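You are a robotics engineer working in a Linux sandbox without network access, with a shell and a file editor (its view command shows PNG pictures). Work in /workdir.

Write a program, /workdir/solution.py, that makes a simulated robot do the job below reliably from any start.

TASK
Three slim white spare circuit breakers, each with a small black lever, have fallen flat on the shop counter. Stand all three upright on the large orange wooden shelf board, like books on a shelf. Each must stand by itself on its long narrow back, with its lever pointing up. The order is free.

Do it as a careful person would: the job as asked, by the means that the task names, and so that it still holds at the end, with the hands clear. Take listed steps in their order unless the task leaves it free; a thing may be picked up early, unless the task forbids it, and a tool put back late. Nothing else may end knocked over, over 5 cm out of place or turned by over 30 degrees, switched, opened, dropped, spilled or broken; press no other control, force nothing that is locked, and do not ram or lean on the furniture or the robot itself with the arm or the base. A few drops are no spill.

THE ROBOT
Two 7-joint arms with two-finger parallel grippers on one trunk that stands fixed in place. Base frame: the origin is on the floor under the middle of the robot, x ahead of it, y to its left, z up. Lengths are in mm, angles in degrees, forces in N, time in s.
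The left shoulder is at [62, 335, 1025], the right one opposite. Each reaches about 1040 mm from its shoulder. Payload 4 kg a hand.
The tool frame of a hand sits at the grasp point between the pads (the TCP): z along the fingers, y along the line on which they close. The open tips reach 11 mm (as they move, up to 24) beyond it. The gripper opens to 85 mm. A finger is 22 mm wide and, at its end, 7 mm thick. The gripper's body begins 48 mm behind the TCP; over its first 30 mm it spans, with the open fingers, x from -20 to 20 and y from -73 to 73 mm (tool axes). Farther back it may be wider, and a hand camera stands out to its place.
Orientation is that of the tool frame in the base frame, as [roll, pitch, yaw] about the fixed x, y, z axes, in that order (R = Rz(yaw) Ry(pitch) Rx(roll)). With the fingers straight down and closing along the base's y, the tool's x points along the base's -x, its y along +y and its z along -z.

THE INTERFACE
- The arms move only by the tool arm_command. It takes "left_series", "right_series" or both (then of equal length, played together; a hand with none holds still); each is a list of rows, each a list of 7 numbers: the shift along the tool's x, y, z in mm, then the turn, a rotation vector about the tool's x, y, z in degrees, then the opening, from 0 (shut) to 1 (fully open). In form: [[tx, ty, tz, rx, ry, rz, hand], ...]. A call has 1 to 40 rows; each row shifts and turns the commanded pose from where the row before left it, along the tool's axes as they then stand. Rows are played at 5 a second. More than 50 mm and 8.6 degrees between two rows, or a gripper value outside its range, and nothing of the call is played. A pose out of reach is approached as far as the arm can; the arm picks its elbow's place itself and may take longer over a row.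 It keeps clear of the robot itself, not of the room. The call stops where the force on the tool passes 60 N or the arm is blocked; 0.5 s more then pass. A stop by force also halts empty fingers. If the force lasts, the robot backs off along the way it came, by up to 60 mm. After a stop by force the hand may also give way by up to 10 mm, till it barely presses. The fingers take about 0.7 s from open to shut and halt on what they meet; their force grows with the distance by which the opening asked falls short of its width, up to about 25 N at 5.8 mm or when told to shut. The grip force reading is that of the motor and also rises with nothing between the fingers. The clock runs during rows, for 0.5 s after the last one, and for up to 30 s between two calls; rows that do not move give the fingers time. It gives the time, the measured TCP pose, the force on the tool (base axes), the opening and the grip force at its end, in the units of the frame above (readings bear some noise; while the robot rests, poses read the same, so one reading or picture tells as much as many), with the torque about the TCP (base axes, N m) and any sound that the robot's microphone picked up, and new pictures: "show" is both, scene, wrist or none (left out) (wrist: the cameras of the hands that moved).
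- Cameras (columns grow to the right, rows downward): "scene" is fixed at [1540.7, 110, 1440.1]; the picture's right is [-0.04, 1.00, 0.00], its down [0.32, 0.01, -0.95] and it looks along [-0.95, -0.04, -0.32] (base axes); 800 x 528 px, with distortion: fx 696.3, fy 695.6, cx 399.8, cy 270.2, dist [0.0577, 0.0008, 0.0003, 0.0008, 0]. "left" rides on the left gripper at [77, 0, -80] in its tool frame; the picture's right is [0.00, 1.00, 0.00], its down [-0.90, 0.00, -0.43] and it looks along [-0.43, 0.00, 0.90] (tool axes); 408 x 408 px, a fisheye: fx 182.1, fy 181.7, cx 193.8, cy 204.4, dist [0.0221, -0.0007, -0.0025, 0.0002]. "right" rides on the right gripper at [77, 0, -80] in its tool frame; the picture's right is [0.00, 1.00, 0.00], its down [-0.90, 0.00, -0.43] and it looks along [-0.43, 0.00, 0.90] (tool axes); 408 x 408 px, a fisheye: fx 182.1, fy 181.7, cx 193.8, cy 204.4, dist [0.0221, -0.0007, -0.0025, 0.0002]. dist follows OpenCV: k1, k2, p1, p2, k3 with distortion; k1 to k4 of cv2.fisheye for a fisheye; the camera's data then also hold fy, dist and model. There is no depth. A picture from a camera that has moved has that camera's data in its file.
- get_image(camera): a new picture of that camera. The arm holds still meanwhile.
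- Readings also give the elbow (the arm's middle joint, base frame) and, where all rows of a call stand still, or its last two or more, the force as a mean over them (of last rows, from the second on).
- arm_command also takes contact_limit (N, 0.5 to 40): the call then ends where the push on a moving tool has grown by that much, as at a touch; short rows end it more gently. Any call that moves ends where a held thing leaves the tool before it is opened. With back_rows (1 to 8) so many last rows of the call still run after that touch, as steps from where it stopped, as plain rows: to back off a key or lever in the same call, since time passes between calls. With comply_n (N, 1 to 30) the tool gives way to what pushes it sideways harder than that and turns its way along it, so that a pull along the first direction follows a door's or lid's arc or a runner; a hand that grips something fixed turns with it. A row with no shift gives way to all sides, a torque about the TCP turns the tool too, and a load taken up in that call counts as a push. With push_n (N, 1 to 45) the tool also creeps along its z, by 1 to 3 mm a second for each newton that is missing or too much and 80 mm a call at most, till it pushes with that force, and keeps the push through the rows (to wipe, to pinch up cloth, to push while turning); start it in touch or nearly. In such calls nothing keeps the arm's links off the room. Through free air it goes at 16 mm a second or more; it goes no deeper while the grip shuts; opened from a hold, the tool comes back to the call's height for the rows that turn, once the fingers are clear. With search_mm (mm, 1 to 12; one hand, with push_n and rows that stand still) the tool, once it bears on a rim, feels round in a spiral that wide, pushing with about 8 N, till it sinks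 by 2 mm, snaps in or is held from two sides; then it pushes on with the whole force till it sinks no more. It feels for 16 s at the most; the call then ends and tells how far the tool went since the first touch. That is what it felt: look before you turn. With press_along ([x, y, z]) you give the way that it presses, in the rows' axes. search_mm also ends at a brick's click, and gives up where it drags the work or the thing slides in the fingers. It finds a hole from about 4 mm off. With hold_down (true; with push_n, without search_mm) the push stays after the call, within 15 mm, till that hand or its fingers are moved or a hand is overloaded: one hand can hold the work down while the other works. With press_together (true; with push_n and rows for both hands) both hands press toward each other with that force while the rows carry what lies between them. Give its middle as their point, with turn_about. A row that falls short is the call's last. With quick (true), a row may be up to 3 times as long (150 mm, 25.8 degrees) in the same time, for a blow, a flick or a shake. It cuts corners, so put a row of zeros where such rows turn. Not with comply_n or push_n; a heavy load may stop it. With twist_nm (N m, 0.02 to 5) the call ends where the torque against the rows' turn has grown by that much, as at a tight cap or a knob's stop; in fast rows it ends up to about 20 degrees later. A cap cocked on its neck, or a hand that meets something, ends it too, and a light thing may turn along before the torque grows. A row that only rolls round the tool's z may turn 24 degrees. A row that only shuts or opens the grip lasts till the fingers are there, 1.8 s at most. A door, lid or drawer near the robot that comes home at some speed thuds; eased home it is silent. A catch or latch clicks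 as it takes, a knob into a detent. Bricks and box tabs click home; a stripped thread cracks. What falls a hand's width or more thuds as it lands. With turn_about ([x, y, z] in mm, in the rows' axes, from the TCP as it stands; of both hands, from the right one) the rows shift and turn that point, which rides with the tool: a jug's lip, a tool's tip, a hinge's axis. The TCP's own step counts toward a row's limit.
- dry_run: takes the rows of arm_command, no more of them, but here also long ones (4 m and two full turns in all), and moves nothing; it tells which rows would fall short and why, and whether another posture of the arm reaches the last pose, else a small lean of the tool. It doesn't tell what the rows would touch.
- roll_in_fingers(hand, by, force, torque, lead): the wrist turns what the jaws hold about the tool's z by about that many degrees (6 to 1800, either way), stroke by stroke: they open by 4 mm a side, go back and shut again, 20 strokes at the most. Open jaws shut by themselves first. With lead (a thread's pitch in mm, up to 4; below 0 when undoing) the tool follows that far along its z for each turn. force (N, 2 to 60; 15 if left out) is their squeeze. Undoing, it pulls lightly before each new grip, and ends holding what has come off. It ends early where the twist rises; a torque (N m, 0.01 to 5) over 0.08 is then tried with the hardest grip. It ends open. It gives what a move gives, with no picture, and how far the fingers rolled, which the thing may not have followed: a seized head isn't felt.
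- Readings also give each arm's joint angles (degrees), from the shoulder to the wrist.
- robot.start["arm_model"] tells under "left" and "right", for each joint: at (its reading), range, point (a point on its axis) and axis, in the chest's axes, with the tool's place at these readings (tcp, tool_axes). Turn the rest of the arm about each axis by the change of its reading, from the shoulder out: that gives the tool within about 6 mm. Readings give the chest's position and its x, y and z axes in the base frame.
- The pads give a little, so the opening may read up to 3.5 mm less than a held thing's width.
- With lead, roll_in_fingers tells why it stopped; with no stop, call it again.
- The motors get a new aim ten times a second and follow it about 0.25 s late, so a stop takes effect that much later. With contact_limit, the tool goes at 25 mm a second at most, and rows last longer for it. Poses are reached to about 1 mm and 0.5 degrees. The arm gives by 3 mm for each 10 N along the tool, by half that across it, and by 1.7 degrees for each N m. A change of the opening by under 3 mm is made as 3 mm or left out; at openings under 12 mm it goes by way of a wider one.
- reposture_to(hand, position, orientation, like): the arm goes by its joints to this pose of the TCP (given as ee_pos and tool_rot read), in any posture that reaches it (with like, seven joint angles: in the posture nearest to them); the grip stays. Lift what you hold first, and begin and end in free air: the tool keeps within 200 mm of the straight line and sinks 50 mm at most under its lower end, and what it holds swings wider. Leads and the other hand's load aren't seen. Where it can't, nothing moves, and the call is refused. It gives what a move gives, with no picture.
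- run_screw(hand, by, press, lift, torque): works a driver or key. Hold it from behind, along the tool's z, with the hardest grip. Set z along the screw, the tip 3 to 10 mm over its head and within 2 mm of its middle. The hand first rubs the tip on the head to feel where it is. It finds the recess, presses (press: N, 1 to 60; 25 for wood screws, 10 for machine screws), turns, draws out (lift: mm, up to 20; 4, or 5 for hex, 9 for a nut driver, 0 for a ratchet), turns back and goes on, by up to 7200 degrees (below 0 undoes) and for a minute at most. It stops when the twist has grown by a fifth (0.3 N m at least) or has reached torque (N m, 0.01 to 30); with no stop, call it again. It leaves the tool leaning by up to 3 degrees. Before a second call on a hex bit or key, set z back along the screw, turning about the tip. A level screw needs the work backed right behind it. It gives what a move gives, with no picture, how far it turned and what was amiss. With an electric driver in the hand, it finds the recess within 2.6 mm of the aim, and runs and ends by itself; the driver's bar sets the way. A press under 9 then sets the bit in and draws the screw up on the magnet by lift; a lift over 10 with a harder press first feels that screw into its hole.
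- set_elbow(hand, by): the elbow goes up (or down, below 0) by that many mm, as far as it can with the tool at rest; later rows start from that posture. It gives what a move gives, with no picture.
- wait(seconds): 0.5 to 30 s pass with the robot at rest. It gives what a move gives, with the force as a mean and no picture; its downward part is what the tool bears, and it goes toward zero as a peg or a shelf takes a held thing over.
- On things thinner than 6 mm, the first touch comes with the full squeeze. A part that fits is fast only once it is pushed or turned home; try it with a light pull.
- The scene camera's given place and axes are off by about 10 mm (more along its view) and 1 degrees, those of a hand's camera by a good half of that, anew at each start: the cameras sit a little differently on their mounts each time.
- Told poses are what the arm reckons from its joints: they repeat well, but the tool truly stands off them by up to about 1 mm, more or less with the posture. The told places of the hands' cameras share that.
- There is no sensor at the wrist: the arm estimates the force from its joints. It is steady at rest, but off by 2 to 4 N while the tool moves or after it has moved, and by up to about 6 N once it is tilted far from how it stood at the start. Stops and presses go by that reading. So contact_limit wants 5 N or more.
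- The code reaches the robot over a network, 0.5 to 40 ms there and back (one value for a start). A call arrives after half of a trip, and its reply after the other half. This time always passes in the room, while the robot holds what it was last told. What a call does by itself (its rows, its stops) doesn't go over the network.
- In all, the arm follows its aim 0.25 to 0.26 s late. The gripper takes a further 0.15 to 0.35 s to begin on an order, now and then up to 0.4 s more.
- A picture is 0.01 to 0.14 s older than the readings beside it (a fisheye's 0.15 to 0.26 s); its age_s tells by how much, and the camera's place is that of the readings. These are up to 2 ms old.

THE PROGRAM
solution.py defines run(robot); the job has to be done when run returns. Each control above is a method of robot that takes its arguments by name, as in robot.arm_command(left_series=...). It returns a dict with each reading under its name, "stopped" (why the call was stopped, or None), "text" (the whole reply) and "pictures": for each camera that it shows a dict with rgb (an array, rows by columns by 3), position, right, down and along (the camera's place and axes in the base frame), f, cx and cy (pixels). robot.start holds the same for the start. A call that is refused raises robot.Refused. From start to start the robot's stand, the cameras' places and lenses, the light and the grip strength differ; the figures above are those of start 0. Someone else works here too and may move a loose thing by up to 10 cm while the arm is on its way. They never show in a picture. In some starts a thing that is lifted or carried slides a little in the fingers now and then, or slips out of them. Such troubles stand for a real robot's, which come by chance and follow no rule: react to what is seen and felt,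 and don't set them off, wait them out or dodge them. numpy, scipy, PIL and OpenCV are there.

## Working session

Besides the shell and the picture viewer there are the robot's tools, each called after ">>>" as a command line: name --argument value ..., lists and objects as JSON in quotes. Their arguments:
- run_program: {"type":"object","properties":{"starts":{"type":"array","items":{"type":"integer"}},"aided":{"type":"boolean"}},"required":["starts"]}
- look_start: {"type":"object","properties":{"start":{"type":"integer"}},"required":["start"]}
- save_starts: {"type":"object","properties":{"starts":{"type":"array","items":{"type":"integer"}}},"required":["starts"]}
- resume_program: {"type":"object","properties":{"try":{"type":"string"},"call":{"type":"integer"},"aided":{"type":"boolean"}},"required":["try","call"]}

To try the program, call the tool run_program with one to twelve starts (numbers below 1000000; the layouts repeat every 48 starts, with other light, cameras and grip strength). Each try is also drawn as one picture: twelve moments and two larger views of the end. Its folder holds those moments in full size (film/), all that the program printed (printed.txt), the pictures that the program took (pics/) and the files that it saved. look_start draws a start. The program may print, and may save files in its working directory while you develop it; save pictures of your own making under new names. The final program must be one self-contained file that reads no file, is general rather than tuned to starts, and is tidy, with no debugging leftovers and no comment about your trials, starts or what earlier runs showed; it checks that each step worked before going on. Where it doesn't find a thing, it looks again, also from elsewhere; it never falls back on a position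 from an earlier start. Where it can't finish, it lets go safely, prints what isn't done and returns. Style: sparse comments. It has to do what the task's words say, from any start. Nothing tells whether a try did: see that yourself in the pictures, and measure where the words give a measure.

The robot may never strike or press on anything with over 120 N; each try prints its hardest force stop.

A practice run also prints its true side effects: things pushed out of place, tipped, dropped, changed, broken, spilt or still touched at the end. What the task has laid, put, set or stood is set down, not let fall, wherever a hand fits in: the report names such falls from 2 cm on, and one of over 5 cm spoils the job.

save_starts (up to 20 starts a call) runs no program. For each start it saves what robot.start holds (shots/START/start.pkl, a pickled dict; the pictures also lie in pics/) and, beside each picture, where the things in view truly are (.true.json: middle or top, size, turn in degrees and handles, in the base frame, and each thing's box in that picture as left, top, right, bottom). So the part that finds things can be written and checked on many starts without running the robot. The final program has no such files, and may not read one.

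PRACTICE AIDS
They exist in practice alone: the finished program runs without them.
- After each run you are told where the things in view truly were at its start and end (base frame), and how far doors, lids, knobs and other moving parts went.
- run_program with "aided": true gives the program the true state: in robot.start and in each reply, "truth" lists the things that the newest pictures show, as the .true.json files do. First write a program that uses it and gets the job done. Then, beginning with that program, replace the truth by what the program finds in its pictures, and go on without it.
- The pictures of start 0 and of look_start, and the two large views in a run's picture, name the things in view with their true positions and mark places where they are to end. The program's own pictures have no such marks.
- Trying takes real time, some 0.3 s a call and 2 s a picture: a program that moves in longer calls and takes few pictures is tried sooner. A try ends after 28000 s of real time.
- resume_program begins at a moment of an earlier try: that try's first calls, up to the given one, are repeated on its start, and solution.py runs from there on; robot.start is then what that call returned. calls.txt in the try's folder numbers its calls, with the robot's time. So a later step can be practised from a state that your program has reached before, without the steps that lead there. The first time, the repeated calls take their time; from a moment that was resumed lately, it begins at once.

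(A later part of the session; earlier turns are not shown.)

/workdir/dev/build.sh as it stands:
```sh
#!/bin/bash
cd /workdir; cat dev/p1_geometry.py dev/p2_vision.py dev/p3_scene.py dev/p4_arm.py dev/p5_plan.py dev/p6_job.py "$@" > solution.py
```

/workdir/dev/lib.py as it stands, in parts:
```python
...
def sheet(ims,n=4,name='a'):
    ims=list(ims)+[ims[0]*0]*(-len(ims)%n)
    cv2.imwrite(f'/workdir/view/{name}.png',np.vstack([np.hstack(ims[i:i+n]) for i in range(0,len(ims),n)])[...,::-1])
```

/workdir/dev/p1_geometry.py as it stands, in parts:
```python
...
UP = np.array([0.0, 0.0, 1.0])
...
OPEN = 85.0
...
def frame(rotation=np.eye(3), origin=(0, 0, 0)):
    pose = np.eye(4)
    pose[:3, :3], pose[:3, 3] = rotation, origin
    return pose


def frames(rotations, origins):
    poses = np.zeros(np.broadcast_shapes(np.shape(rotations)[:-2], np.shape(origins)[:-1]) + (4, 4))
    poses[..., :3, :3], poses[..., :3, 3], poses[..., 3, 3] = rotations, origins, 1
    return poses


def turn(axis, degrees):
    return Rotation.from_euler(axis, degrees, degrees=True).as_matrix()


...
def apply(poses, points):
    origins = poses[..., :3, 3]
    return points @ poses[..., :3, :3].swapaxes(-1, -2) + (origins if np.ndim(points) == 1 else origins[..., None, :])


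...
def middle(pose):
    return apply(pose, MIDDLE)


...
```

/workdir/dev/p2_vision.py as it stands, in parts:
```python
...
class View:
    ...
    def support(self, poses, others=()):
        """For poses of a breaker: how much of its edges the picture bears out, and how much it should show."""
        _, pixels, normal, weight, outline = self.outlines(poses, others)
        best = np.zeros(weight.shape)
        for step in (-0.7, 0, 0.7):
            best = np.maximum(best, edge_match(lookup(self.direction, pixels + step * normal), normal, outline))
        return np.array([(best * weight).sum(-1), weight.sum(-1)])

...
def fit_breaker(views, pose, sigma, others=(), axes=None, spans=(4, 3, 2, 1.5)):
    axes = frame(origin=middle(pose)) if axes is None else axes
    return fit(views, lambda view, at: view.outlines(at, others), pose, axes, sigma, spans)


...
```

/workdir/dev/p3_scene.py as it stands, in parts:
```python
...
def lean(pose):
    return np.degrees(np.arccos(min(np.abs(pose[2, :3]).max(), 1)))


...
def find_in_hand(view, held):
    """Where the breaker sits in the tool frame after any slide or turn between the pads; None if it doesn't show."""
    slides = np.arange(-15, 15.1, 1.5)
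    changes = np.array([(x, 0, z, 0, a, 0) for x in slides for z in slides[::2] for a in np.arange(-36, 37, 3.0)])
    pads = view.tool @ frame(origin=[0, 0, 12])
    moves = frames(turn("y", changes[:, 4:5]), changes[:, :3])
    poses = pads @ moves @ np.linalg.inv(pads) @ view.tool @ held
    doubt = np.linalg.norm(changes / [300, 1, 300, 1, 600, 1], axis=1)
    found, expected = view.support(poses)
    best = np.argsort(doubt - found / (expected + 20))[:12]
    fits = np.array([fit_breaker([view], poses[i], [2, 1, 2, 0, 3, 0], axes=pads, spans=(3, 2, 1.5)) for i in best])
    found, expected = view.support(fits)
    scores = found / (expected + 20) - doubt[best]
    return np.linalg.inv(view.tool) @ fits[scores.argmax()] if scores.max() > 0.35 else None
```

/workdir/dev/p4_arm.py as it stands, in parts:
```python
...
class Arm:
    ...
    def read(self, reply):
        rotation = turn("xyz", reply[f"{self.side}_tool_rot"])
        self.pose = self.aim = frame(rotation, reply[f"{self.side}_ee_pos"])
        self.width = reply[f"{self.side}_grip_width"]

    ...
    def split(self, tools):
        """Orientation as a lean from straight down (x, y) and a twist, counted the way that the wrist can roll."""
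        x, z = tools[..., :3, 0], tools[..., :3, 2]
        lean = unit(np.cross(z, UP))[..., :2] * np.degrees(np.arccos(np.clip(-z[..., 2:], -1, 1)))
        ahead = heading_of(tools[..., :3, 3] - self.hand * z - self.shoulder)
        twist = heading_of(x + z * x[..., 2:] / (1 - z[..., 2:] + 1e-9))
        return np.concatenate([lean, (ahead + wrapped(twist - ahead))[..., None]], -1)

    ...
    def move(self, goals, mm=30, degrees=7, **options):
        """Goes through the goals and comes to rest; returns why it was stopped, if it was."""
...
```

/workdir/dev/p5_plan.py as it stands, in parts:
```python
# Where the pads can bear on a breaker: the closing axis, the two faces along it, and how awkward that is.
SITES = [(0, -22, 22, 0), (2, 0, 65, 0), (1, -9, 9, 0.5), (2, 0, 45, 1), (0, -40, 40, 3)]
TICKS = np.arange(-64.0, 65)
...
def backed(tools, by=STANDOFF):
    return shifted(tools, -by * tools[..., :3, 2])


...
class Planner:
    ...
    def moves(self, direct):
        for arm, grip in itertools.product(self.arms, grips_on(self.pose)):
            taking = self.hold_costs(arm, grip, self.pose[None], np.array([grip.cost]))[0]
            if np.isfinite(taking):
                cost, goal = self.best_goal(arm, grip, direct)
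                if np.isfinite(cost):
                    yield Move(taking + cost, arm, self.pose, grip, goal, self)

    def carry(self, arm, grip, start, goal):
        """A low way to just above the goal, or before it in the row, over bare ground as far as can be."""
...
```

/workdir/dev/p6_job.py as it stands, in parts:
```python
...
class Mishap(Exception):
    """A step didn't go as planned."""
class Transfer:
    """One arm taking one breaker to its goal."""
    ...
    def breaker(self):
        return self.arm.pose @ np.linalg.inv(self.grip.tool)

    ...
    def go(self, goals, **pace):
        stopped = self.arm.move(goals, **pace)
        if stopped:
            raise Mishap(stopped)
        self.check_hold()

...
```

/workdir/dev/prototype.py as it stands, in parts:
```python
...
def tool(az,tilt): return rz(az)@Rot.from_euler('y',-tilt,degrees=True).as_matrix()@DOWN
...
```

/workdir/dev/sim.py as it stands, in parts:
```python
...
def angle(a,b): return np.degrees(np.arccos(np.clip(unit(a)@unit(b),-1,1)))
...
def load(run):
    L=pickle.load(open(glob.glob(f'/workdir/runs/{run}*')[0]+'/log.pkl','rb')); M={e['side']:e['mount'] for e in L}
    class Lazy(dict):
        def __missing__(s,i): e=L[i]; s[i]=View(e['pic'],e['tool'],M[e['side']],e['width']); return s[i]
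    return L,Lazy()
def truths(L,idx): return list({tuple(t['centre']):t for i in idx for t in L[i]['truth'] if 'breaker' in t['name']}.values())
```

View /workdir/runs/010_start2/film.png

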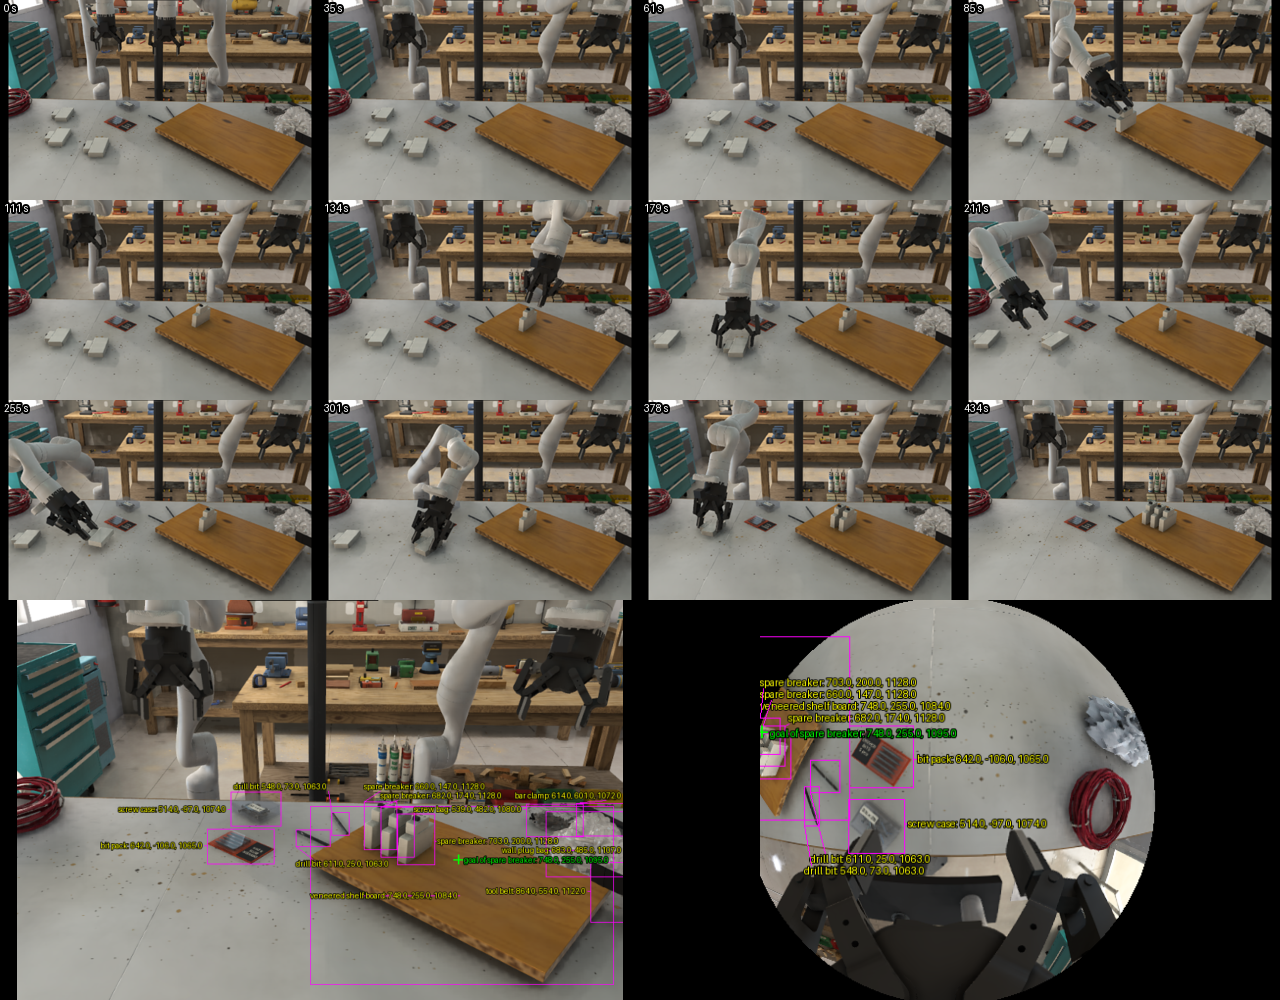

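```bash
cd /workdir && dev/build.sh && cat > dev/t14.py <<'E'
exec(open('dev/sim.py').read())
L,V=load('010_start6')
ims=[cv2.resize(L[i]['pic']['rgb'].astype('u1'),(600,600)) for i in (12,13,38)]
sheet(ims,3)
for i in (12,13): print([t for t in L[i]['truth'] if 'breaker' in t['name']][-1:], L[i]['tool'].round(2), L[i]['width'])
E
python dev/t14.py; grep -n -A22 'w80' runs/010_start6/log.txt | cut -c1-170
```

```text
[{'name': 'spare breaker', 'centre': [690.0, 182.0, 1145.0], 'size': [18.0, 80.0, 72.0], 'yaw': 43.0, 'tilt': 23, 'foot_top_z': [1107.0, 1183.0]}] [[   0.45    0.77    0.45  679.2 ]
 [   0.54   -0.64    0.54  170.5 ]
 [   0.71   -0.     -0.71 1144.1 ]
 [   0.      0.      0.      1.  ]] 81.3
[{'name': 'spare breaker', 'centre': [707.0, 206.0, 1129.0], 'size': [18.0, 80.0, 72.0], 'yaw': 43.0, 'tilt': 23, 'foot_top_z': [1092.0, 1166.0]}] [[   0.44    0.77    0.46  696.4 ]
 [   0.55   -0.63    0.55  194.1 ]
 [   0.71    0.01   -0.7  1127.9 ]
 [   0.      0.      0.      1.  ]] 81.3
50:MOVE 1s done0 c7.8 right w80 q3.7 tilt 45>45 cam -0.7>0.7 | flat+ [722.8, -215.2, 1069.1] h-110 lean0 b1060.1 > up+ [703.9, 201.7, 1122.9] h-130 lean0 b1092.9
51-    107 r [709, -253, 1119] t45 e0.7/0.2 w85.2 q[1, 43, 34, 51, -68, 95, -87] F[-3.6, -1.5, 2.3] 
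52-  AIM #12 flat+ [721.3, -215.7, 1068.7] h-110 lean0 b1059.7 err [-0.8, -0.3, -0.3] true t90 y-129.0
53-    108 r [708, -251, 1115] t45 e0.7/0.2 w85.2 q[2, 42, 35, 53, -68, 94, -87] F[-3.7, -2.6, 2.7] 
54-    111 r [722, -218, 1079] t45 e1.6/0.2 w85.2 q[5, 44, 34, 56, -68, 88, -85] F[-3.8, -3.6, 1.4] 
55-    112 r [723, -218, 1079] t45 e0.8/0.0 w85.2 q[5, 44, 34, 56, -68, 88, -85] F[-4.0, -1.9, -0.2] 
56:    114 r [722, -218, 1079] t45 e0.5/0.1 w80.1 q[5, 44, 34, 56, -68, 89, -85] F[-4.4, -2.5, 3.9] 
57:    117 r [723, -218, 1116] t45 e1.4/0.1 w80.1 q[4, 44, 35, 50, -69, 93, -90] F[-4.0, -0.7, -0.7] 
58-    129 r [679, 170, 1144] t45 e1.6/0.4 w81.3 q[46, 41, 28, 49, -40, 54, 32] F[-3.1, -1.6, -0.9] 
59-  SEAT #13 up+ [686.0, 178.6, 1142.0] h-130 lean0 b1111.9 err [-4.0, -3.4, 3.0] true t23 y43.0
60-    132 r [697, 194, 1134] t45 e0.9/0.3 w81.3 q[45, 46, 28, 40, -40, 56, 29] F[-3.5, -1.0, -0.3] 
61-    134 r [696, 194, 1128] t46 e16.8/0.6 w81.3 q[45, 45, 28, 43, -40, 54, 30] F[-4.4, -0.9, 1.9] stopped in row 9 (right hand): touch's line, as far along as the tool 
62-  SEAT #14 up+ [703.1, 202.3, 1125.9] h-129 lean1 b1095.5 err [-4.0, -3.7, 2.9] true t23 y43.0
63-    136 r [697, 193, 1127] t45 e0.9/0.7 w85.2 q[45, 46, 28, 41, -40, 55, 30] F[-2.2, -0.4, 0.9] 
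64-    138 r [672, 164, 1166] t45 e0.6/0.0 w85.2 q[45, 39, 28, 47, -38, 57, 31] F[-3.7, -0.7, -0.2] 
65-    142 r [580, -50, 1282] t28 e0.2/0.2 w85.2 q[45, 24, 39, 41, -24, 91, 11] F[-2.3, -0.1, 0.0] 
66-    145 r [560, -230, 1282] t18 e0.6/0.3 w85.2 q[36, 23, 48, 41, -19, 104, 0] F[-1.3, 0.0, 0.6] 
67-  scores [0.72, 0.66] of 3
68-  scores [0.72, 0.67, 0.66] of 67
69-SURVEY #17 8s counter 1059.9 board [749.2, 256.4, 1092.9] 50.4 [196. 125.]
70-  B flat+ [751.1, -290.2, 1070.5] h-90 lean0 b1061.5 err [1.0, -0.2, 1.5] true t90 y-90.0
71-  B flat- [698.2, 193.0, 1103.0] h-137 lean0 b1094.0 err [0.8, -0.1, 2.0] true t90 y13.0
72-  B flat+ [800.8, -150.0, 1070.5] h-90 lean0 b1061.5 err [0.8, 0.0, 1.5] true t90 y-90.0
73-    154 r [560, -230, 1282] t18 e0.0/0.0 w85.2 q[33, 22, 42, 41, -16, 104, -2] F[-0.8, 0.3, 0.9] elbow [198.0, -248.2, 1413.9]
74-MOVE 1s done0 c1.5 left w44 q1.3 tilt 30>60 cam 0.5>-0.9 | flat- [698.2, 193.0, 1101.9] h-137 lean0 b1092.9 > up+ [703.9, 201.8, 1122.9] h50 lean0 b1092.9
75-    159 l [649, 148, 1167] t30 e0.8/0.2 w85.2 q[45, 38, 39, 42, 2, 90, -58] F[0.2, 1.6, 0.2] 
76-  AIM #18 flat- [697.1, 192.3, 1103.8] h-137 lean0 b1094.8 err [-0.3, -0.8, 2.8] true t90 y13.0
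77-    161 l [650, 149, 1165] t30 e0.6/0.4 w64.5 q[45, 38, 39, 42, 2, 90, -58] F[0.5, 1.0, 0.1] 
78-    164 l [669, 165, 1122] t30 e0.3/0.2 w64.5 q[44, 39, 39, 49, 2, 82, -59] F[-0.6, -0.2, 0.9] 
79-    166 l [669, 165, 1122] t30 e0.4/0.2 w44.1 q[44, 39, 39, 49, 2, 82, -59] F[-0.6, -0.3, 1.0] 
```

View /workdir/view/a.png

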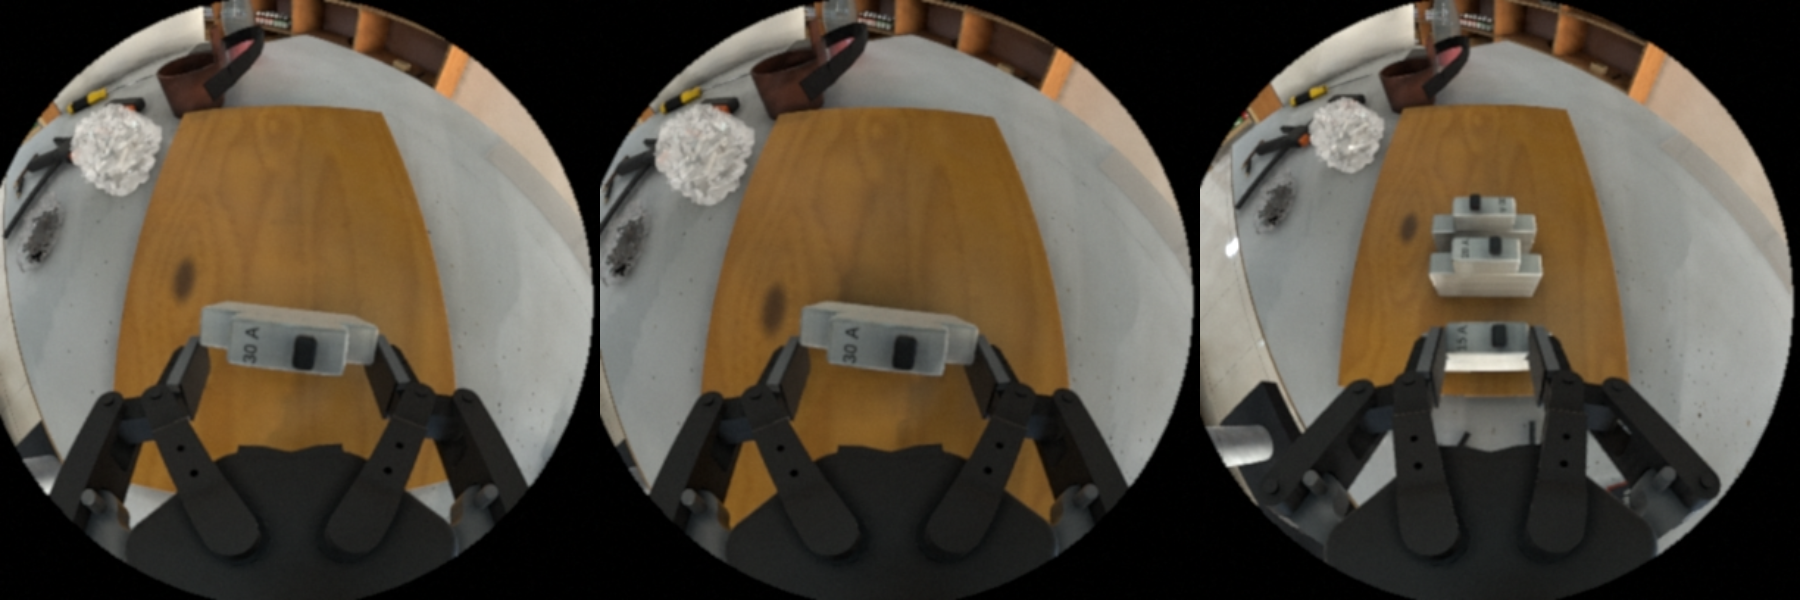

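```bash
cd /workdir && cat > dev/t15.py <<'E'
exec(open('dev/sim.py').read())
import re
def fih(view,held,sig,skews):
    slides=np.arange(-15,15.1,1.5)
    changes=np.array([(x,0,z,0,a,0) for x in slides for z in slides[::2] for a in np.arange(-36,37,3.0)])
    pads=view.tool@frame(origin=[0,0,12]); moves=frames(turn('y',changes[:,4:5]),changes[:,:3])
    poses=pads@moves@np.linalg.inv(pads)@view.tool@held
    doubt=np.linalg.norm(changes/[300,1,300,1,600,1],axis=1)
    found,expected=view.support(poses); best=np.argsort(doubt-found/(expected+20))[:12]
    fits=np.array([fit_breaker([view],poses[i],sig,axes=pads,spans=skews) for i in best])
    found,expected=view.support(fits); scores=found/(expected+20)-doubt[best]
    return fits[scores.argmax()],scores.max()
for run in ('010_start6','010_start2','010_start1','010_start8'):
    L,V=load(run)
    for m in re.finditer(r'SEAT #(\d+) up\+ \[(.*?)\] h(-?\d+)',open(f'runs/{run}/log.txt').read()):
        i=int(m[1])-1; c=np.array(eval(m[2])); T=turn('z',int(m[3]))[:,0]; P=frame(np.c_[np.cross(T,UP),T,UP],c-30*UP)
        t=min(truths(L,[i]),key=lambda t:np.linalg.norm(t['centre']-c)); held=np.linalg.inv(V[i].tool)@P
        s=f"{run} {i} w{L[i]['width']} true t{t['tilt']}"
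        for sig,sp in (([2,1,2,0,3,0],(3,2,1.5)),([2,1,2,2,3,2],(5,3,2,1.5))):
            Q,sc=fih(V[i],held,sig,sp); s+=f" | {sc:.2f} t{angle(Q[:3,2],UP):.1f} e{np.linalg.norm(apply(Q,np.array([0,0,36.]))-t['centre']):.1f}"
        print(s)
E
python dev/t15.py
```

```text
010_start6 12 w81.3 true t23 | 0.31 t15.6 e5.9 | 0.52 t22.8 e0.8
010_start6 13 w81.3 true t23 | 0.32 t15.2 e5.9 | 0.51 t23.5 e0.4
010_start6 18 w44.1 true t0 | 0.63 t0.1 e1.9 | 0.64 t0.3 e2.0
010_start6 19 w44.1 true t0 | 0.64 t0.2 e2.6 | 0.64 t1.4 e2.6
010_start6 28 w44.1 true t0 | 0.57 t0.5 e3.6 | 0.57 t0.9 e5.6
010_start6 29 w44.1 true t1 | 0.59 t0.2 e2.6 | 0.57 t1.1 e5.6
010_start6 38 w44.1 true t3 | 0.56 t3.6 e0.7 | 0.56 t3.6 e0.9
010_start6 39 w44.1 true t1 | 0.53 t0.2 e0.6 | 0.54 t0.6 e1.4
010_start2 12 w17.9 true t0 | 0.56 t0.1 e2.8 | 0.57 t0.5 e2.6
010_start2 13 w17.9 true t0 | 0.58 t0.9 e1.7 | 0.59 t1.4 e2.2
010_start2 38 w43.9 true t3 | 0.52 t0.8 e1.5 | 0.48 t1.4 e1.6
010_start2 39 w43.9 true t3 | 0.49 t1.3 e1.3 | 0.51 t3.5 e8.0
010_start2 48 w43.9 true t1 | 0.53 t2.4 e1.4 | 0.53 t2.1 e1.3
010_start2 49 w43.9 true t2 | 0.53 t0.4 e2.3 | 0.55 t0.9 e2.2
010_start1 8 w44.4 true t1 | 0.54 t0.5 e2.4 | 0.54 t1.0 e2.9
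010_start1 9 w44.0 true t1 | 0.52 t1.1 e5.0 | 0.52 t1.2 e5.1
010_start1 18 w79.9 true t0 | 0.68 t1.7 e1.1 | 0.70 t0.8 e1.3
010_start1 23 w44.0 true t1 | 0.53 t0.4 e0.8 | 0.52 t0.4 e0.6
010_start1 24 w44.0 true t0 | 0.52 t0.0 e0.6 | 0.52 t0.1 e0.6
010_start1 33 w44.0 true t1 | 0.54 t0.3 e3.6 | 0.54 t0.4 e3.5
010_start1 34 w44.0 true t1 | 0.50 t0.9 e4.8 | 0.51 t1.7 e4.1
010_start8 12 w44.1 true t2 | 0.54 t1.8 e2.3 | 0.54 t1.8 e2.0
010_start8 13 w44.1 true t1 | 0.54 t0.1 e1.6 | 0.54 t0.2 e1.5
010_start8 29 w44.1 true t0 | 0.55 t0.8 e3.2 | 0.55 t1.6 e3.0
010_start8 30 w44.1 true t1 | 0.56 t0.3 e1.9 | 0.56 t1.1 e2.2
010_start8 39 w44.1 true t0 | 0.55 t0.8 e1.2 | 0.55 t1.2 e1.6
010_start8 40 w44.1 true t0 | 0.55 t0.1 e2.1 | 0.55 t0.5 e2.2
```

```bash
cd /workdir && python - <<'E'
p='dev/p3_scene.py'; s=open(p).read()
old=s[s.index("    best = np.argsort(doubt - found"):]
new='''    best = np.argsort(doubt - found / (expected + 20))[:12]
    square = [fit_breaker([view], poses[i], [2, 1, 2, 0, 3, 0], axes=pads, spans=(3, 2, 1.5)) for i in best]
    askew = [fit_breaker([view], poses[i], [2, 1, 2, 2, 3, 2], axes=pads, spans=(5, 3, 2, 1.5)) for i in best]
    fits = np.array(square + askew)
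    found, expected = view.support(fits)
    scores = found / (expected + 20) - np.r_[doubt[best], doubt[best] + 0.06]
    return np.linalg.inv(view.tool) @ fits[scores.argmax()] if scores.max() > 0.35 else None


'''
s=s.replace(old,new)
open(p,'w').write(s)
p='dev/p5_plan.py'; s=open(p).read()
s=s.replace("(0, -40, 40, 3)]","(0, -40, 40, 6)]")
open(p,'w').write(s)
E
cat > dev/drops.py <<'E'


# Practice harness: lets go at random points of the carry, to exercise the recovery.
_rng = np.random.default_rng()
_drops = [0]
def _carry(self):
    path = self.planner.carry(self.arm, self.grip, self.arm.pose, self.goal)
    self.go(path[0], mm=8)
    if self.goal[2, 2] > 0.9 and _drops[0] < 5 and _rng.random() < 0.55:
        _drops[0] += 1
        k = max(2, int(len(path) * _rng.uniform(0.15, 1.0)))
        path = list(path[:k])
        rows = self.arm.rows(path)
        rows[-1][6] = min(1, (self.grip.width + 14) / OPEN)
        rows += [[0, 0, 0, 0, 0, 0, rows[-1][6]]] * 2
        for i in range(0, len(rows), 40):
            r = self.arm.robot.arm_command(**{f"{self.arm.side}_series": rows[i:i + 40]}); self.arm.read(r)
            if r['stopped']: break
        self.arm.opening = rows[-1][6] * OPEN
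        self.arm.move(backed(self.arm.pose, 25))
        raise Mishap(f"FORCED DROP at {middle(self.breaker()).round()}")
    self.go(path, mm=20, degrees=5)
Transfer.carry = _carry
E
dev/build.sh dev/debug.py dev/drops.py
cat > dev/summary.py <<'E'
import sys,glob,re,pickle,numpy as np
for d in sorted(glob.glob(f'/workdir/runs/{sys.argv[1]}_start*'),key=lambda d:int(d.split('start')[1])):
    try: t=open(d+'/log.txt').read()
    except: print(d,'no log'); continue
    errs=[np.linalg.norm(eval(m)) for m in re.findall(r'^  B .*err (\[.*?\])',t,re.M)]
    sc=[eval(m) for m in re.findall(r'scores (\[.*?\]) of \d+\nSURVEY',t)]
    print(d.split('/')[-1],'moves',t.count('\nMOVE'),'nomove',t.count('NO MOVE'),'left',len(re.findall(r'MOVE.* left ',t)),'takefail',t.count('MISHAP take'),'slips',t.count('MISHAP deliver')-t.count('FORCED'),'forced',t.count('FORCED'),'aimfail',len(re.findall(r'AIM #\d+ none',t)),'thorough',t.count('THOROUGH'),'lean',len(re.findall(r'^  B .*lean[1-9]',t,re.M)),'bad',sum(e>6 for e in errs),'minscore',min((min(s) for s in sc if s),default=0),'|',open(d+'/printed.txt').read().strip()[-70:])
E
```

```text
(no output)
```

>>> run_program --starts '[12,13,14,15,16,17,18,19]' --aided true

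```text
start 12: the program ran to its end; ended at 717 s after 328 calls; force stops 0; side effects: none; picture: runs/011_start12/film.png
truly, at the start (base frame, mm): spare breaker middle [850.0, -106.0, 1069.0], turned -90.0 degrees; veneered shelf board middle [798.0, 305.0, 1084.0], turned -130.0 degrees; spare breaker middle [800.0, -246.0, 1069.0], turned -90.0 degrees; spare breaker middle [650.0, -286.0, 1069.0], turned -90.0 degrees; drill bit middle [598.0, 123.0, 1063.0], turned -160.0 degrees; screw case middle [564.0, -47.0, 1074.0], turned -130.0 degrees; drill bit middle [661.0, 75.0, 1063.0], turned -130.0 degrees; bit pack middle [693.0, -56.0, 1065.0], turned -125.0 degrees
truly, at the end (base frame, mm): spare breaker middle [823.0, 47.0, 1069.0], turned 11.0 degrees; veneered shelf board middle [798.0, 305.0, 1084.0], turned -130.0 degrees; spare breaker middle [753.0, 253.0, 1128.0], turned 50.0 degrees; spare breaker middle [733.0, 225.0, 1128.0], turned 50.0 degrees; screw bag middle [589.0, 532.0, 1080.0], turned -125.0 degrees; wall plug bag middle [733.0, 535.0, 1107.0], turned -130.0 degrees; screw case middle [564.0, -47.0, 1074.0], turned -130.0 degrees; bit pack middle [693.0, -56.0, 1065.0], turned -125.0 degrees; first bar clamp release middle [676.0, 652.0, 1072.0], slid to -0.0 (shut 0.0, open 5.0); plywood offcut middle [796.0, 317.0, 1068.0], turned -132.0 degrees; first bar clamp jaw middle [663.0, 691.0, 1072.0], slid to 0.0 (shut -44.0, open 130.0); wire coil middle [595.0, -525.0, 1085.0], turned -70.0 degrees; carpenter pencil middle [550.0, 735.0, 1063.0], turned -102.0 degrees; drill bit middle [598.0, 123.0, 1063.0], turned -160.0 degrees; bar clamp middle [664.0, 651.0, 1072.0], turned -152.0 degrees; drill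 bit middle [661.0, 75.0, 1063.0], turned -130.0 degrees
truly, parts that move: first bar clamp release slides from 0 (shut) to 5 (open) mm: -0 at the start, -0 to -0 on the way, -0 at the end; first bar clamp jaw slides from -44 (shut) to 130 (open) mm: 0 at the start, 0 to 0 on the way, 0 at the end; first bar clamp trigger turns from 0 (shut) to 20 (open) degrees: -0 at the start, -0 to -0 on the way, -0 at the end
Not done: only 2 of 3 breakers stand on the board (3 are in sight).

start 13: the program ran to its end; ended at 267 s after 120 calls; force stops 0; side effects: none; picture: runs/011_start13/film.png
truly, at the start (base frame, mm): spare breaker middle [800.0, -56.0, 1069.0], turned -90.0 degrees; veneered shelf board middle [748.0, 355.0, 1084.0], turned -130.0 degrees; spare breaker middle [750.0, -196.0, 1069.0], turned -90.0 degrees; spare breaker middle [600.0, -236.0, 1069.0], turned -90.0 degrees; screw case middle [514.0, 3.0, 1074.0], turned -130.0 degrees; drill bit middle [548.0, 173.0, 1063.0], turned -160.0 degrees; drill bit middle [611.0, 125.0, 1063.0], turned -130.0 degrees; bit pack middle [643.0, -6.0, 1065.0], turned -125.0 degrees; wire coil middle [545.0, -475.0, 1085.0], turned -70.0 degrees
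truly, at the end (base frame, mm): spare breaker middle [655.0, 247.0, 1128.0], turned 50.0 degrees; veneered shelf board middle [748.0, 355.0, 1084.0], turned -130.0 degrees; spare breaker middle [678.0, 274.0, 1128.0], turned 50.0 degrees; spare breaker middle [702.0, 301.0, 1128.0], turned 50.0 degrees; screw bag middle [539.0, 582.0, 1080.0], turned -125.0 degrees; wall plug bag middle [683.0, 585.0, 1107.0], turned -130.0 degrees; wire coil middle [545.0, -475.0, 1085.0], turned -70.0 degrees; bit pack middle [643.0, -6.0, 1065.0], turned -125.0 degrees; screw case middle [514.0, 3.0, 1074.0], turned -130.0 degrees; drill bit middle [548.0, 173.0, 1063.0], turned -160.0 degrees; first bar clamp release middle [626.0, 703.0, 1072.0], slid to -0.0 (shut 0.0, open 5.0); drill bit middle [611.0, 125.0, 1063.0], turned -130.0 degrees; first bar clamp jaw middle [613.0, 741.0, 1072.0], slid to 0.0 (shut -44.0, open 130.0); knotted carrier bag middle [720.0, -540.0, 1122.0], turned -110.0 degrees; bar clamp middle [614.0, 701.0, 1072.0], turned -152.0 degrees; carpenter pencil middle [500.0, 785.0, 1063.0], turned -102.0 degrees
truly, parts that move: first bar clamp release slides from 0 (shut) to 5 (open) mm: -0 at the start, -0 to -0 on the way, -0 at the end; first bar clamp jaw slides from -44 (shut) to 130 (open) mm: 0 at the start, 0 to 0 on the way, 0 at the end; first bar clamp trigger turns from 0 (shut) to 20 (open) degrees: -0 at the start, -0 to -0 on the way, -0 at the end
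All three breakers stand on the board.

start 14: the program ran to its end; ended at 456 s after 174 calls; force stops 0; side effects: none; picture: runs/011_start14/film.png
truly, at the start (base frame, mm): spare breaker middle [800.0, -156.0, 1069.0], turned -90.0 degrees; veneered shelf board middle [748.0, 255.0, 1084.0], turned -130.0 degrees; spare breaker middle [750.0, -296.0, 1069.0], turned -90.0 degrees; spare breaker middle [600.0, -336.0, 1069.0], turned -90.0 degrees; drill bit middle [548.0, 73.0, 1063.0], turned -160.0 degrees; screw case middle [514.0, -97.0, 1074.0], turned -130.0 degrees; drill bit middle [611.0, 25.0, 1063.0], turned -130.0 degrees; bit pack middle [642.0, -106.0, 1065.0], turned -125.0 degrees
truly, at the end (base frame, mm): spare breaker middle [654.0, 148.0, 1128.0], turned 51.0 degrees; veneered shelf board middle [748.0, 255.0, 1084.0], turned -130.0 degrees; spare breaker middle [677.0, 175.0, 1128.0], turned 50.0 degrees; spare breaker middle [701.0, 202.0, 1128.0], turned 50.0 degrees; screw bag middle [539.0, 482.0, 1080.0], turned -125.0 degrees; wall plug bag middle [683.0, 485.0, 1107.0], turned -130.0 degrees; screw case middle [514.0, -97.0, 1074.0], turned -130.0 degrees; bit pack middle [642.0, -106.0, 1065.0], turned -125.0 degrees; first bar clamp release middle [626.0, 602.0, 1072.0], slid to -0.0 (shut 0.0, open 5.0); first bar clamp jaw middle [613.0, 641.0, 1072.0], slid to 0.0 (shut -44.0, open 130.0); plywood offcut middle [746.0, 267.0, 1068.0], turned -132.0 degrees; bar clamp middle [614.0, 601.0, 1072.0], turned -152.0 degrees; drill bit middle [611.0, 25.0, 1063.0], turned -130.0 degrees; carpenter pencil middle [500.0, 685.0, 1063.0], turned -102.0 degrees; first bar clamp trigger middle [610.0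, 695.0, 1072.0], turned to -0.0 degrees (shut 0.0, open 20.0); drill bit middle [548.0, 73.0, 1063.0], turned -160.0 degrees
truly, parts that move: first bar clamp release slides from 0 (shut) to 5 (open) mm: -0 at the start, -0 to -0 on the way, -0 at the end; first bar clamp jaw slides from -44 (shut) to 130 (open) mm: 0 at the start, 0 to 0 on the way, 0 at the end; first bar clamp trigger turns from 0 (shut) to 20 (open) degrees: -0 at the start, -0 to -0 on the way, -0 at the end
All three breakers stand on the board.

start 15: the program ran to its end; ended at 462 s after 208 calls; force stops 0; side effects: none; picture: runs/011_start15/film.png
truly, at the start (base frame, mm): spare breaker middle [800.0, -106.0, 1069.0], turned -90.0 degrees; veneered shelf board middle [748.0, 305.0, 1084.0], turned -130.0 degrees; spare breaker middle [750.0, -246.0, 1069.0], turned -90.0 degrees; spare breaker middle [600.0, -286.0, 1069.0], turned -90.0 degrees; drill bit middle [548.0, 123.0, 1063.0], turned -160.0 degrees; screw case middle [514.0, -47.0, 1074.0], turned -130.0 degrees; drill bit middle [611.0, 75.0, 1063.0], turned -130.0 degrees; bit pack middle [643.0, -56.0, 1065.0], turned -125.0 degrees; wire coil middle [545.0, -525.0, 1085.0], turned -70.0 degrees
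truly, at the end (base frame, mm): spare breaker middle [678.0, 223.0, 1128.0], turned 51.0 degrees; veneered shelf board middle [748.0, 305.0, 1084.0], turned -130.0 degrees; spare breaker middle [656.0, 195.0, 1128.0], turned -129.0 degrees; spare breaker middle [701.0, 250.0, 1128.0], turned 50.0 degrees; screw bag middle [539.0, 532.0, 1080.0], turned -125.0 degrees; wall plug bag middle [683.0, 535.0, 1107.0], turned -130.0 degrees; screw case middle [524.0, -43.0, 1074.0], turned -130.0 degrees; bit pack middle [643.0, -56.0, 1065.0], turned -125.0 degrees; plywood offcut middle [746.0, 317.0, 1068.0], turned -132.0 degrees; first bar clamp release middle [626.0, 652.0, 1072.0], slid to -0.0 (shut 0.0, open 5.0); first bar clamp jaw middle [613.0, 691.0, 1072.0], slid to 0.0 (shut -44.0, open 130.0); wire coil middle [545.0, -525.0, 1085.0], turned -70.0 degrees; bar clamp middle [614.0, 651.0, 1072.0], turned -152.0 degrees; drill bit middle [548.0, 123.0, 1063.0], turned -160.0 degrees; carpenter pencil middle [500.0, 735.0, 1063.0], turned -102.0 degrees; drill bit middle [611.0, 75.0, 1063.0], turned -130.0 degrees
truly, parts that move: first bar clamp release slides from 0 (shut) to 5 (open) mm: -0 at the start, -0 to -0 on the way, -0 at the end; first bar clamp jaw slides from -44 (shut) to 130 (open) mm: 0 at the start, 0 to 0 on the way, 0 at the end; first bar clamp trigger turns from 0 (shut) to 20 (open) degrees: -0 at the start, -0 to -0 on the way, -0 at the end
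All three breakers stand on the board.

start 16: the program ran to its end; ended at 535 s after 226 calls; force stops 0; side effects: bit was pushed out of place; picture: runs/011_start16/film.png
truly, at the start (base frame, mm): spare breaker middle [850.0, -106.0, 1069.0], turned -90.0 degrees; veneered shelf board middle [798.0, 305.0, 1084.0], turned -130.0 degrees; spare breaker middle [800.0, -246.0, 1069.0], turned -90.0 degrees; spare breaker middle [650.0, -286.0, 1069.0], turned -90.0 degrees; screw case middle [564.0, -47.0, 1074.0], turned -130.0 degrees; drill bit middle [598.0, 123.0, 1063.0], turned -160.0 degrees; drill bit middle [661.0, 75.0, 1063.0], turned -130.0 degrees; bit pack middle [693.0, -56.0, 1065.0], turned -125.0 degrees
truly, at the end (base frame, mm): spare breaker middle [682.0, 160.0, 1128.0], turned 50.0 degrees; veneered shelf board middle [798.0, 305.0, 1084.0], turned -130.0 degrees; spare breaker middle [731.0, 223.0, 1128.0], turned 50.0 degrees; spare breaker middle [753.0, 251.0, 1128.0], turned 50.0 degrees; screw bag middle [589.0, 532.0, 1080.0], turned -125.0 degrees; wall plug bag middle [733.0, 535.0, 1107.0], turned -130.0 degrees; screw case middle [564.0, -47.0, 1074.0], turned -130.0 degrees; bit pack middle [693.0, -56.0, 1065.0], turned -125.0 degrees; first bar clamp release middle [676.0, 652.0, 1072.0], slid to -0.0 (shut 0.0, open 5.0); plywood offcut middle [796.0, 317.0, 1068.0], turned -132.0 degrees; drill bit middle [577.0, 167.0, 1063.0], turned -118.0 degrees; first bar clamp jaw middle [663.0, 691.0, 1072.0], slid to 0.0 (shut -44.0, open 130.0); wire coil middle [595.0, -525.0, 1085.0], turned -70.0 degrees; carpenter pencil middle [550.0, 735.0, 1063.0], turned -102.0 degrees; bar clamp middle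 [664.0, 651.0, 1072.0], turned -152.0 degrees; first bar clamp trigger middle [661.0, 745.0, 1072.0], turned to -0.0 degrees (shut 0.0, open 20.0)
truly, parts that move: first bar clamp release slides from 0 (shut) to 5 (open) mm: -0 at the start, -0 to -0 on the way, -0 at the end; first bar clamp jaw slides from -44 (shut) to 130 (open) mm: 0 at the start, 0 to 0 on the way, 0 at the end; first bar clamp trigger turns from 0 (shut) to 20 (open) degrees: -0 at the start, -0 to -0 on the way, -0 at the end
Not done: only 2 of 3 breakers stand on the board (3 are in sight).

start 17: the program ran to its end; ended at 259 s after 112 calls; force stops 0; side effects: none; picture: runs/011_start17/film.png
truly, at the start (base frame, mm): spare breaker middle [800.0, -56.0, 1069.0], turned -90.0 degrees; veneered shelf board middle [748.0, 355.0, 1084.0], turned -130.0 degrees; spare breaker middle [750.0, -196.0, 1069.0], turned -90.0 degrees; spare breaker middle [600.0, -236.0, 1069.0], turned -90.0 degrees; screw case middle [514.0, 3.0, 1074.0], turned -130.0 degrees; drill bit middle [548.0, 173.0, 1063.0], turned -160.0 degrees; drill bit middle [611.0, 125.0, 1063.0], turned -130.0 degrees; bit pack middle [643.0, -6.0, 1065.0], turned -125.0 degrees; wire coil middle [545.0, -475.0, 1085.0], turned -70.0 degrees
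truly, at the end (base frame, mm): spare breaker middle [657.0, 245.0, 1128.0], turned 50.0 degrees; veneered shelf board middle [748.0, 355.0, 1084.0], turned -130.0 degrees; spare breaker middle [681.0, 274.0, 1128.0], turned 50.0 degrees; spare breaker middle [704.0, 302.0, 1128.0], turned 50.0 degrees; screw bag middle [539.0, 582.0, 1080.0], turned -125.0 degrees; wall plug bag middle [683.0, 585.0, 1107.0], turned -130.0 degrees; plywood offcut middle [746.0, 367.0, 1068.0], turned -132.0 degrees; bit pack middle [643.0, -6.0, 1065.0], turned -125.0 degrees; wire coil middle [545.0, -475.0, 1085.0], turned -70.0 degrees; screw case middle [514.0, 3.0, 1074.0], turned -130.0 degrees; drill bit middle [548.0, 173.0, 1063.0], turned -160.0 degrees; first bar clamp release middle [626.0, 702.0, 1072.0], slid to -0.0 (shut 0.0, open 5.0); first bar clamp jaw middle [613.0, 741.0, 1072.0], slid to 0.0 (shut -44.0, open 130.0); drill bit middle [611.0, 125.0, 1063.0], turned -130.0 degrees; knotted carrier bag middle [720.0, -540.0, 1122.0], turned -110.0 degrees; bar clamp middle [614.0, 701.0, 1072.0], turned -152.0 degrees
truly, parts that move: first bar clamp release slides from 0 (shut) to 5 (open) mm: -0 at the start, -0 to -0 on the way, -0 at the end; first bar clamp jaw slides from -44 (shut) to 130 (open) mm: 0 at the start, 0 to 0 on the way, 0 at the end; first bar clamp trigger turns from 0 (shut) to 20 (open) degrees: -0 at the start, -0 to -0 on the way, -0 at the end
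All three breakers stand on the board.

start 18: the program ran to its end; ended at 351 s after 147 calls; force stops 0; side effects: none; picture: runs/011_start18/film.png
truly, at the start (base frame, mm): spare breaker middle [800.0, -156.0, 1069.0], turned -90.0 degrees; veneered shelf board middle [748.0, 255.0, 1084.0], turned -130.0 degrees; spare breaker middle [750.0, -296.0, 1069.0], turned -90.0 degrees; spare breaker middle [600.0, -336.0, 1069.0], turned -90.0 degrees; drill bit middle [548.0, 73.0, 1063.0], turned -160.0 degrees; screw case middle [514.0, -97.0, 1074.0], turned -130.0 degrees; drill bit middle [611.0, 25.0, 1063.0], turned -130.0 degrees; bit pack middle [642.0, -106.0, 1065.0], turned -125.0 degrees
truly, at the end (base frame, mm): spare breaker middle [658.0, 147.0, 1128.0], turned 50.0 degrees; veneered shelf board middle [748.0, 255.0, 1084.0], turned -130.0 degrees; spare breaker middle [680.0, 173.0, 1128.0], turned 50.0 degrees; spare breaker middle [703.0, 201.0, 1128.0], turned 50.0 degrees; screw bag middle [539.0, 482.0, 1080.0], turned -125.0 degrees; wall plug bag middle [683.0, 485.0, 1107.0], turned -130.0 degrees; screw case middle [514.0, -97.0, 1074.0], turned -130.0 degrees; bit pack middle [642.0, -106.0, 1065.0], turned -125.0 degrees; first bar clamp release middle [626.0, 602.0, 1072.0], slid to -0.0 (shut 0.0, open 5.0); first bar clamp jaw middle [613.0, 641.0, 1072.0], slid to 0.0 (shut -44.0, open 130.0); bar clamp middle [614.0, 601.0, 1072.0], turned -152.0 degrees; drill bit middle [611.0, 25.0, 1063.0], turned -130.0 degrees; carpenter pencil middle [500.0, 685.0, 1063.0], turned -102.0 degrees; first bar clamp trigger middle [610.0, 695.0, 1072.0], turned to -0.0 degrees (shut 0.0, open 20.0); drill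 bit middle [548.0, 73.0, 1063.0], turned -160.0 degrees; carpenter pencil middle [518.0, 738.0, 1063.0], turned -138.0 degrees
truly, parts that move: first bar clamp release slides from 0 (shut) to 5 (open) mm: -0 at the start, -0 to -0 on the way, -0 at the end; first bar clamp jaw slides from -44 (shut) to 130 (open) mm: 0 at the start, 0 to 0 on the way, 0 at the end; first bar clamp trigger turns from 0 (shut) to 20 (open) degrees: -0 at the start, -0 to -0 on the way, -0 at the end
All three breakers stand on the board.

start 19: the program ran to its end; ended at 861 s after 340 calls; force stops 0; side effects: none; picture: runs/011_start19/film.png
truly, at the start (base frame, mm): spare breaker middle [800.0, -106.0, 1069.0], turned -90.0 degrees; veneered shelf board middle [748.0, 305.0, 1084.0], turned -130.0 degrees; spare breaker middle [750.0, -246.0, 1069.0], turned -90.0 degrees; spare breaker middle [600.0, -286.0, 1069.0], turned -90.0 degrees; screw case middle [514.0, -47.0, 1074.0], turned -130.0 degrees; drill bit middle [548.0, 123.0, 1063.0], turned -160.0 degrees; drill bit middle [611.0, 75.0, 1063.0], turned -130.0 degrees; bit pack middle [643.0, -56.0, 1065.0], turned -125.0 degrees
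truly, at the end (base frame, mm): spare breaker middle [660.0, 200.0, 1128.0], turned 50.0 degrees; veneered shelf board middle [748.0, 305.0, 1084.0], turned -130.0 degrees; spare breaker middle [683.0, 226.0, 1128.0], turned -130.0 degrees; spare breaker middle [705.0, 253.0, 1128.0], turned 50.0 degrees; screw bag middle [539.0, 532.0, 1080.0], turned -125.0 degrees; wall plug bag middle [683.0, 535.0, 1107.0], turned -130.0 degrees; screw case middle [514.0, -47.0, 1074.0], turned -130.0 degrees; bit pack middle [643.0, -56.0, 1065.0], turned -125.0 degrees; first bar clamp release middle [626.0, 652.0, 1072.0], slid to -0.0 (shut 0.0, open 5.0); first bar clamp jaw middle [613.0, 691.0, 1072.0], slid to 0.0 (shut -44.0, open 130.0); wire coil middle [545.0, -525.0, 1085.0], turned -70.0 degrees; bar clamp middle [614.0, 651.0, 1072.0], turned -152.0 degrees; drill bit middle [548.0, 123.0, 1063.0], turned -160.0 degrees; drill bit middle [611.0, 75.0, 1063.0], turned -130.0 degrees; carpenter pencil middle [500.0, 735.0, 1063.0], turned -102.0 degrees; first bar clamp trigger middle [611.0, 745.0, 1072.0], turned to -0.0 degrees (shut 0.0, open 20.0)
truly, parts that move: first bar clamp release slides from 0 (shut) to 5 (open) mm: -0 at the start, -0 to -0 on the way, -0 at the end; first bar clamp jaw slides from -44 (shut) to 130 (open) mm: 0 at the start, 0 to 0 on the way, 0 at the end; first bar clamp trigger turns from 0 (shut) to 20 (open) degrees: -0 at the start, -0 to -0 on the way, -0 at the end
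All three breakers stand on the board.
```

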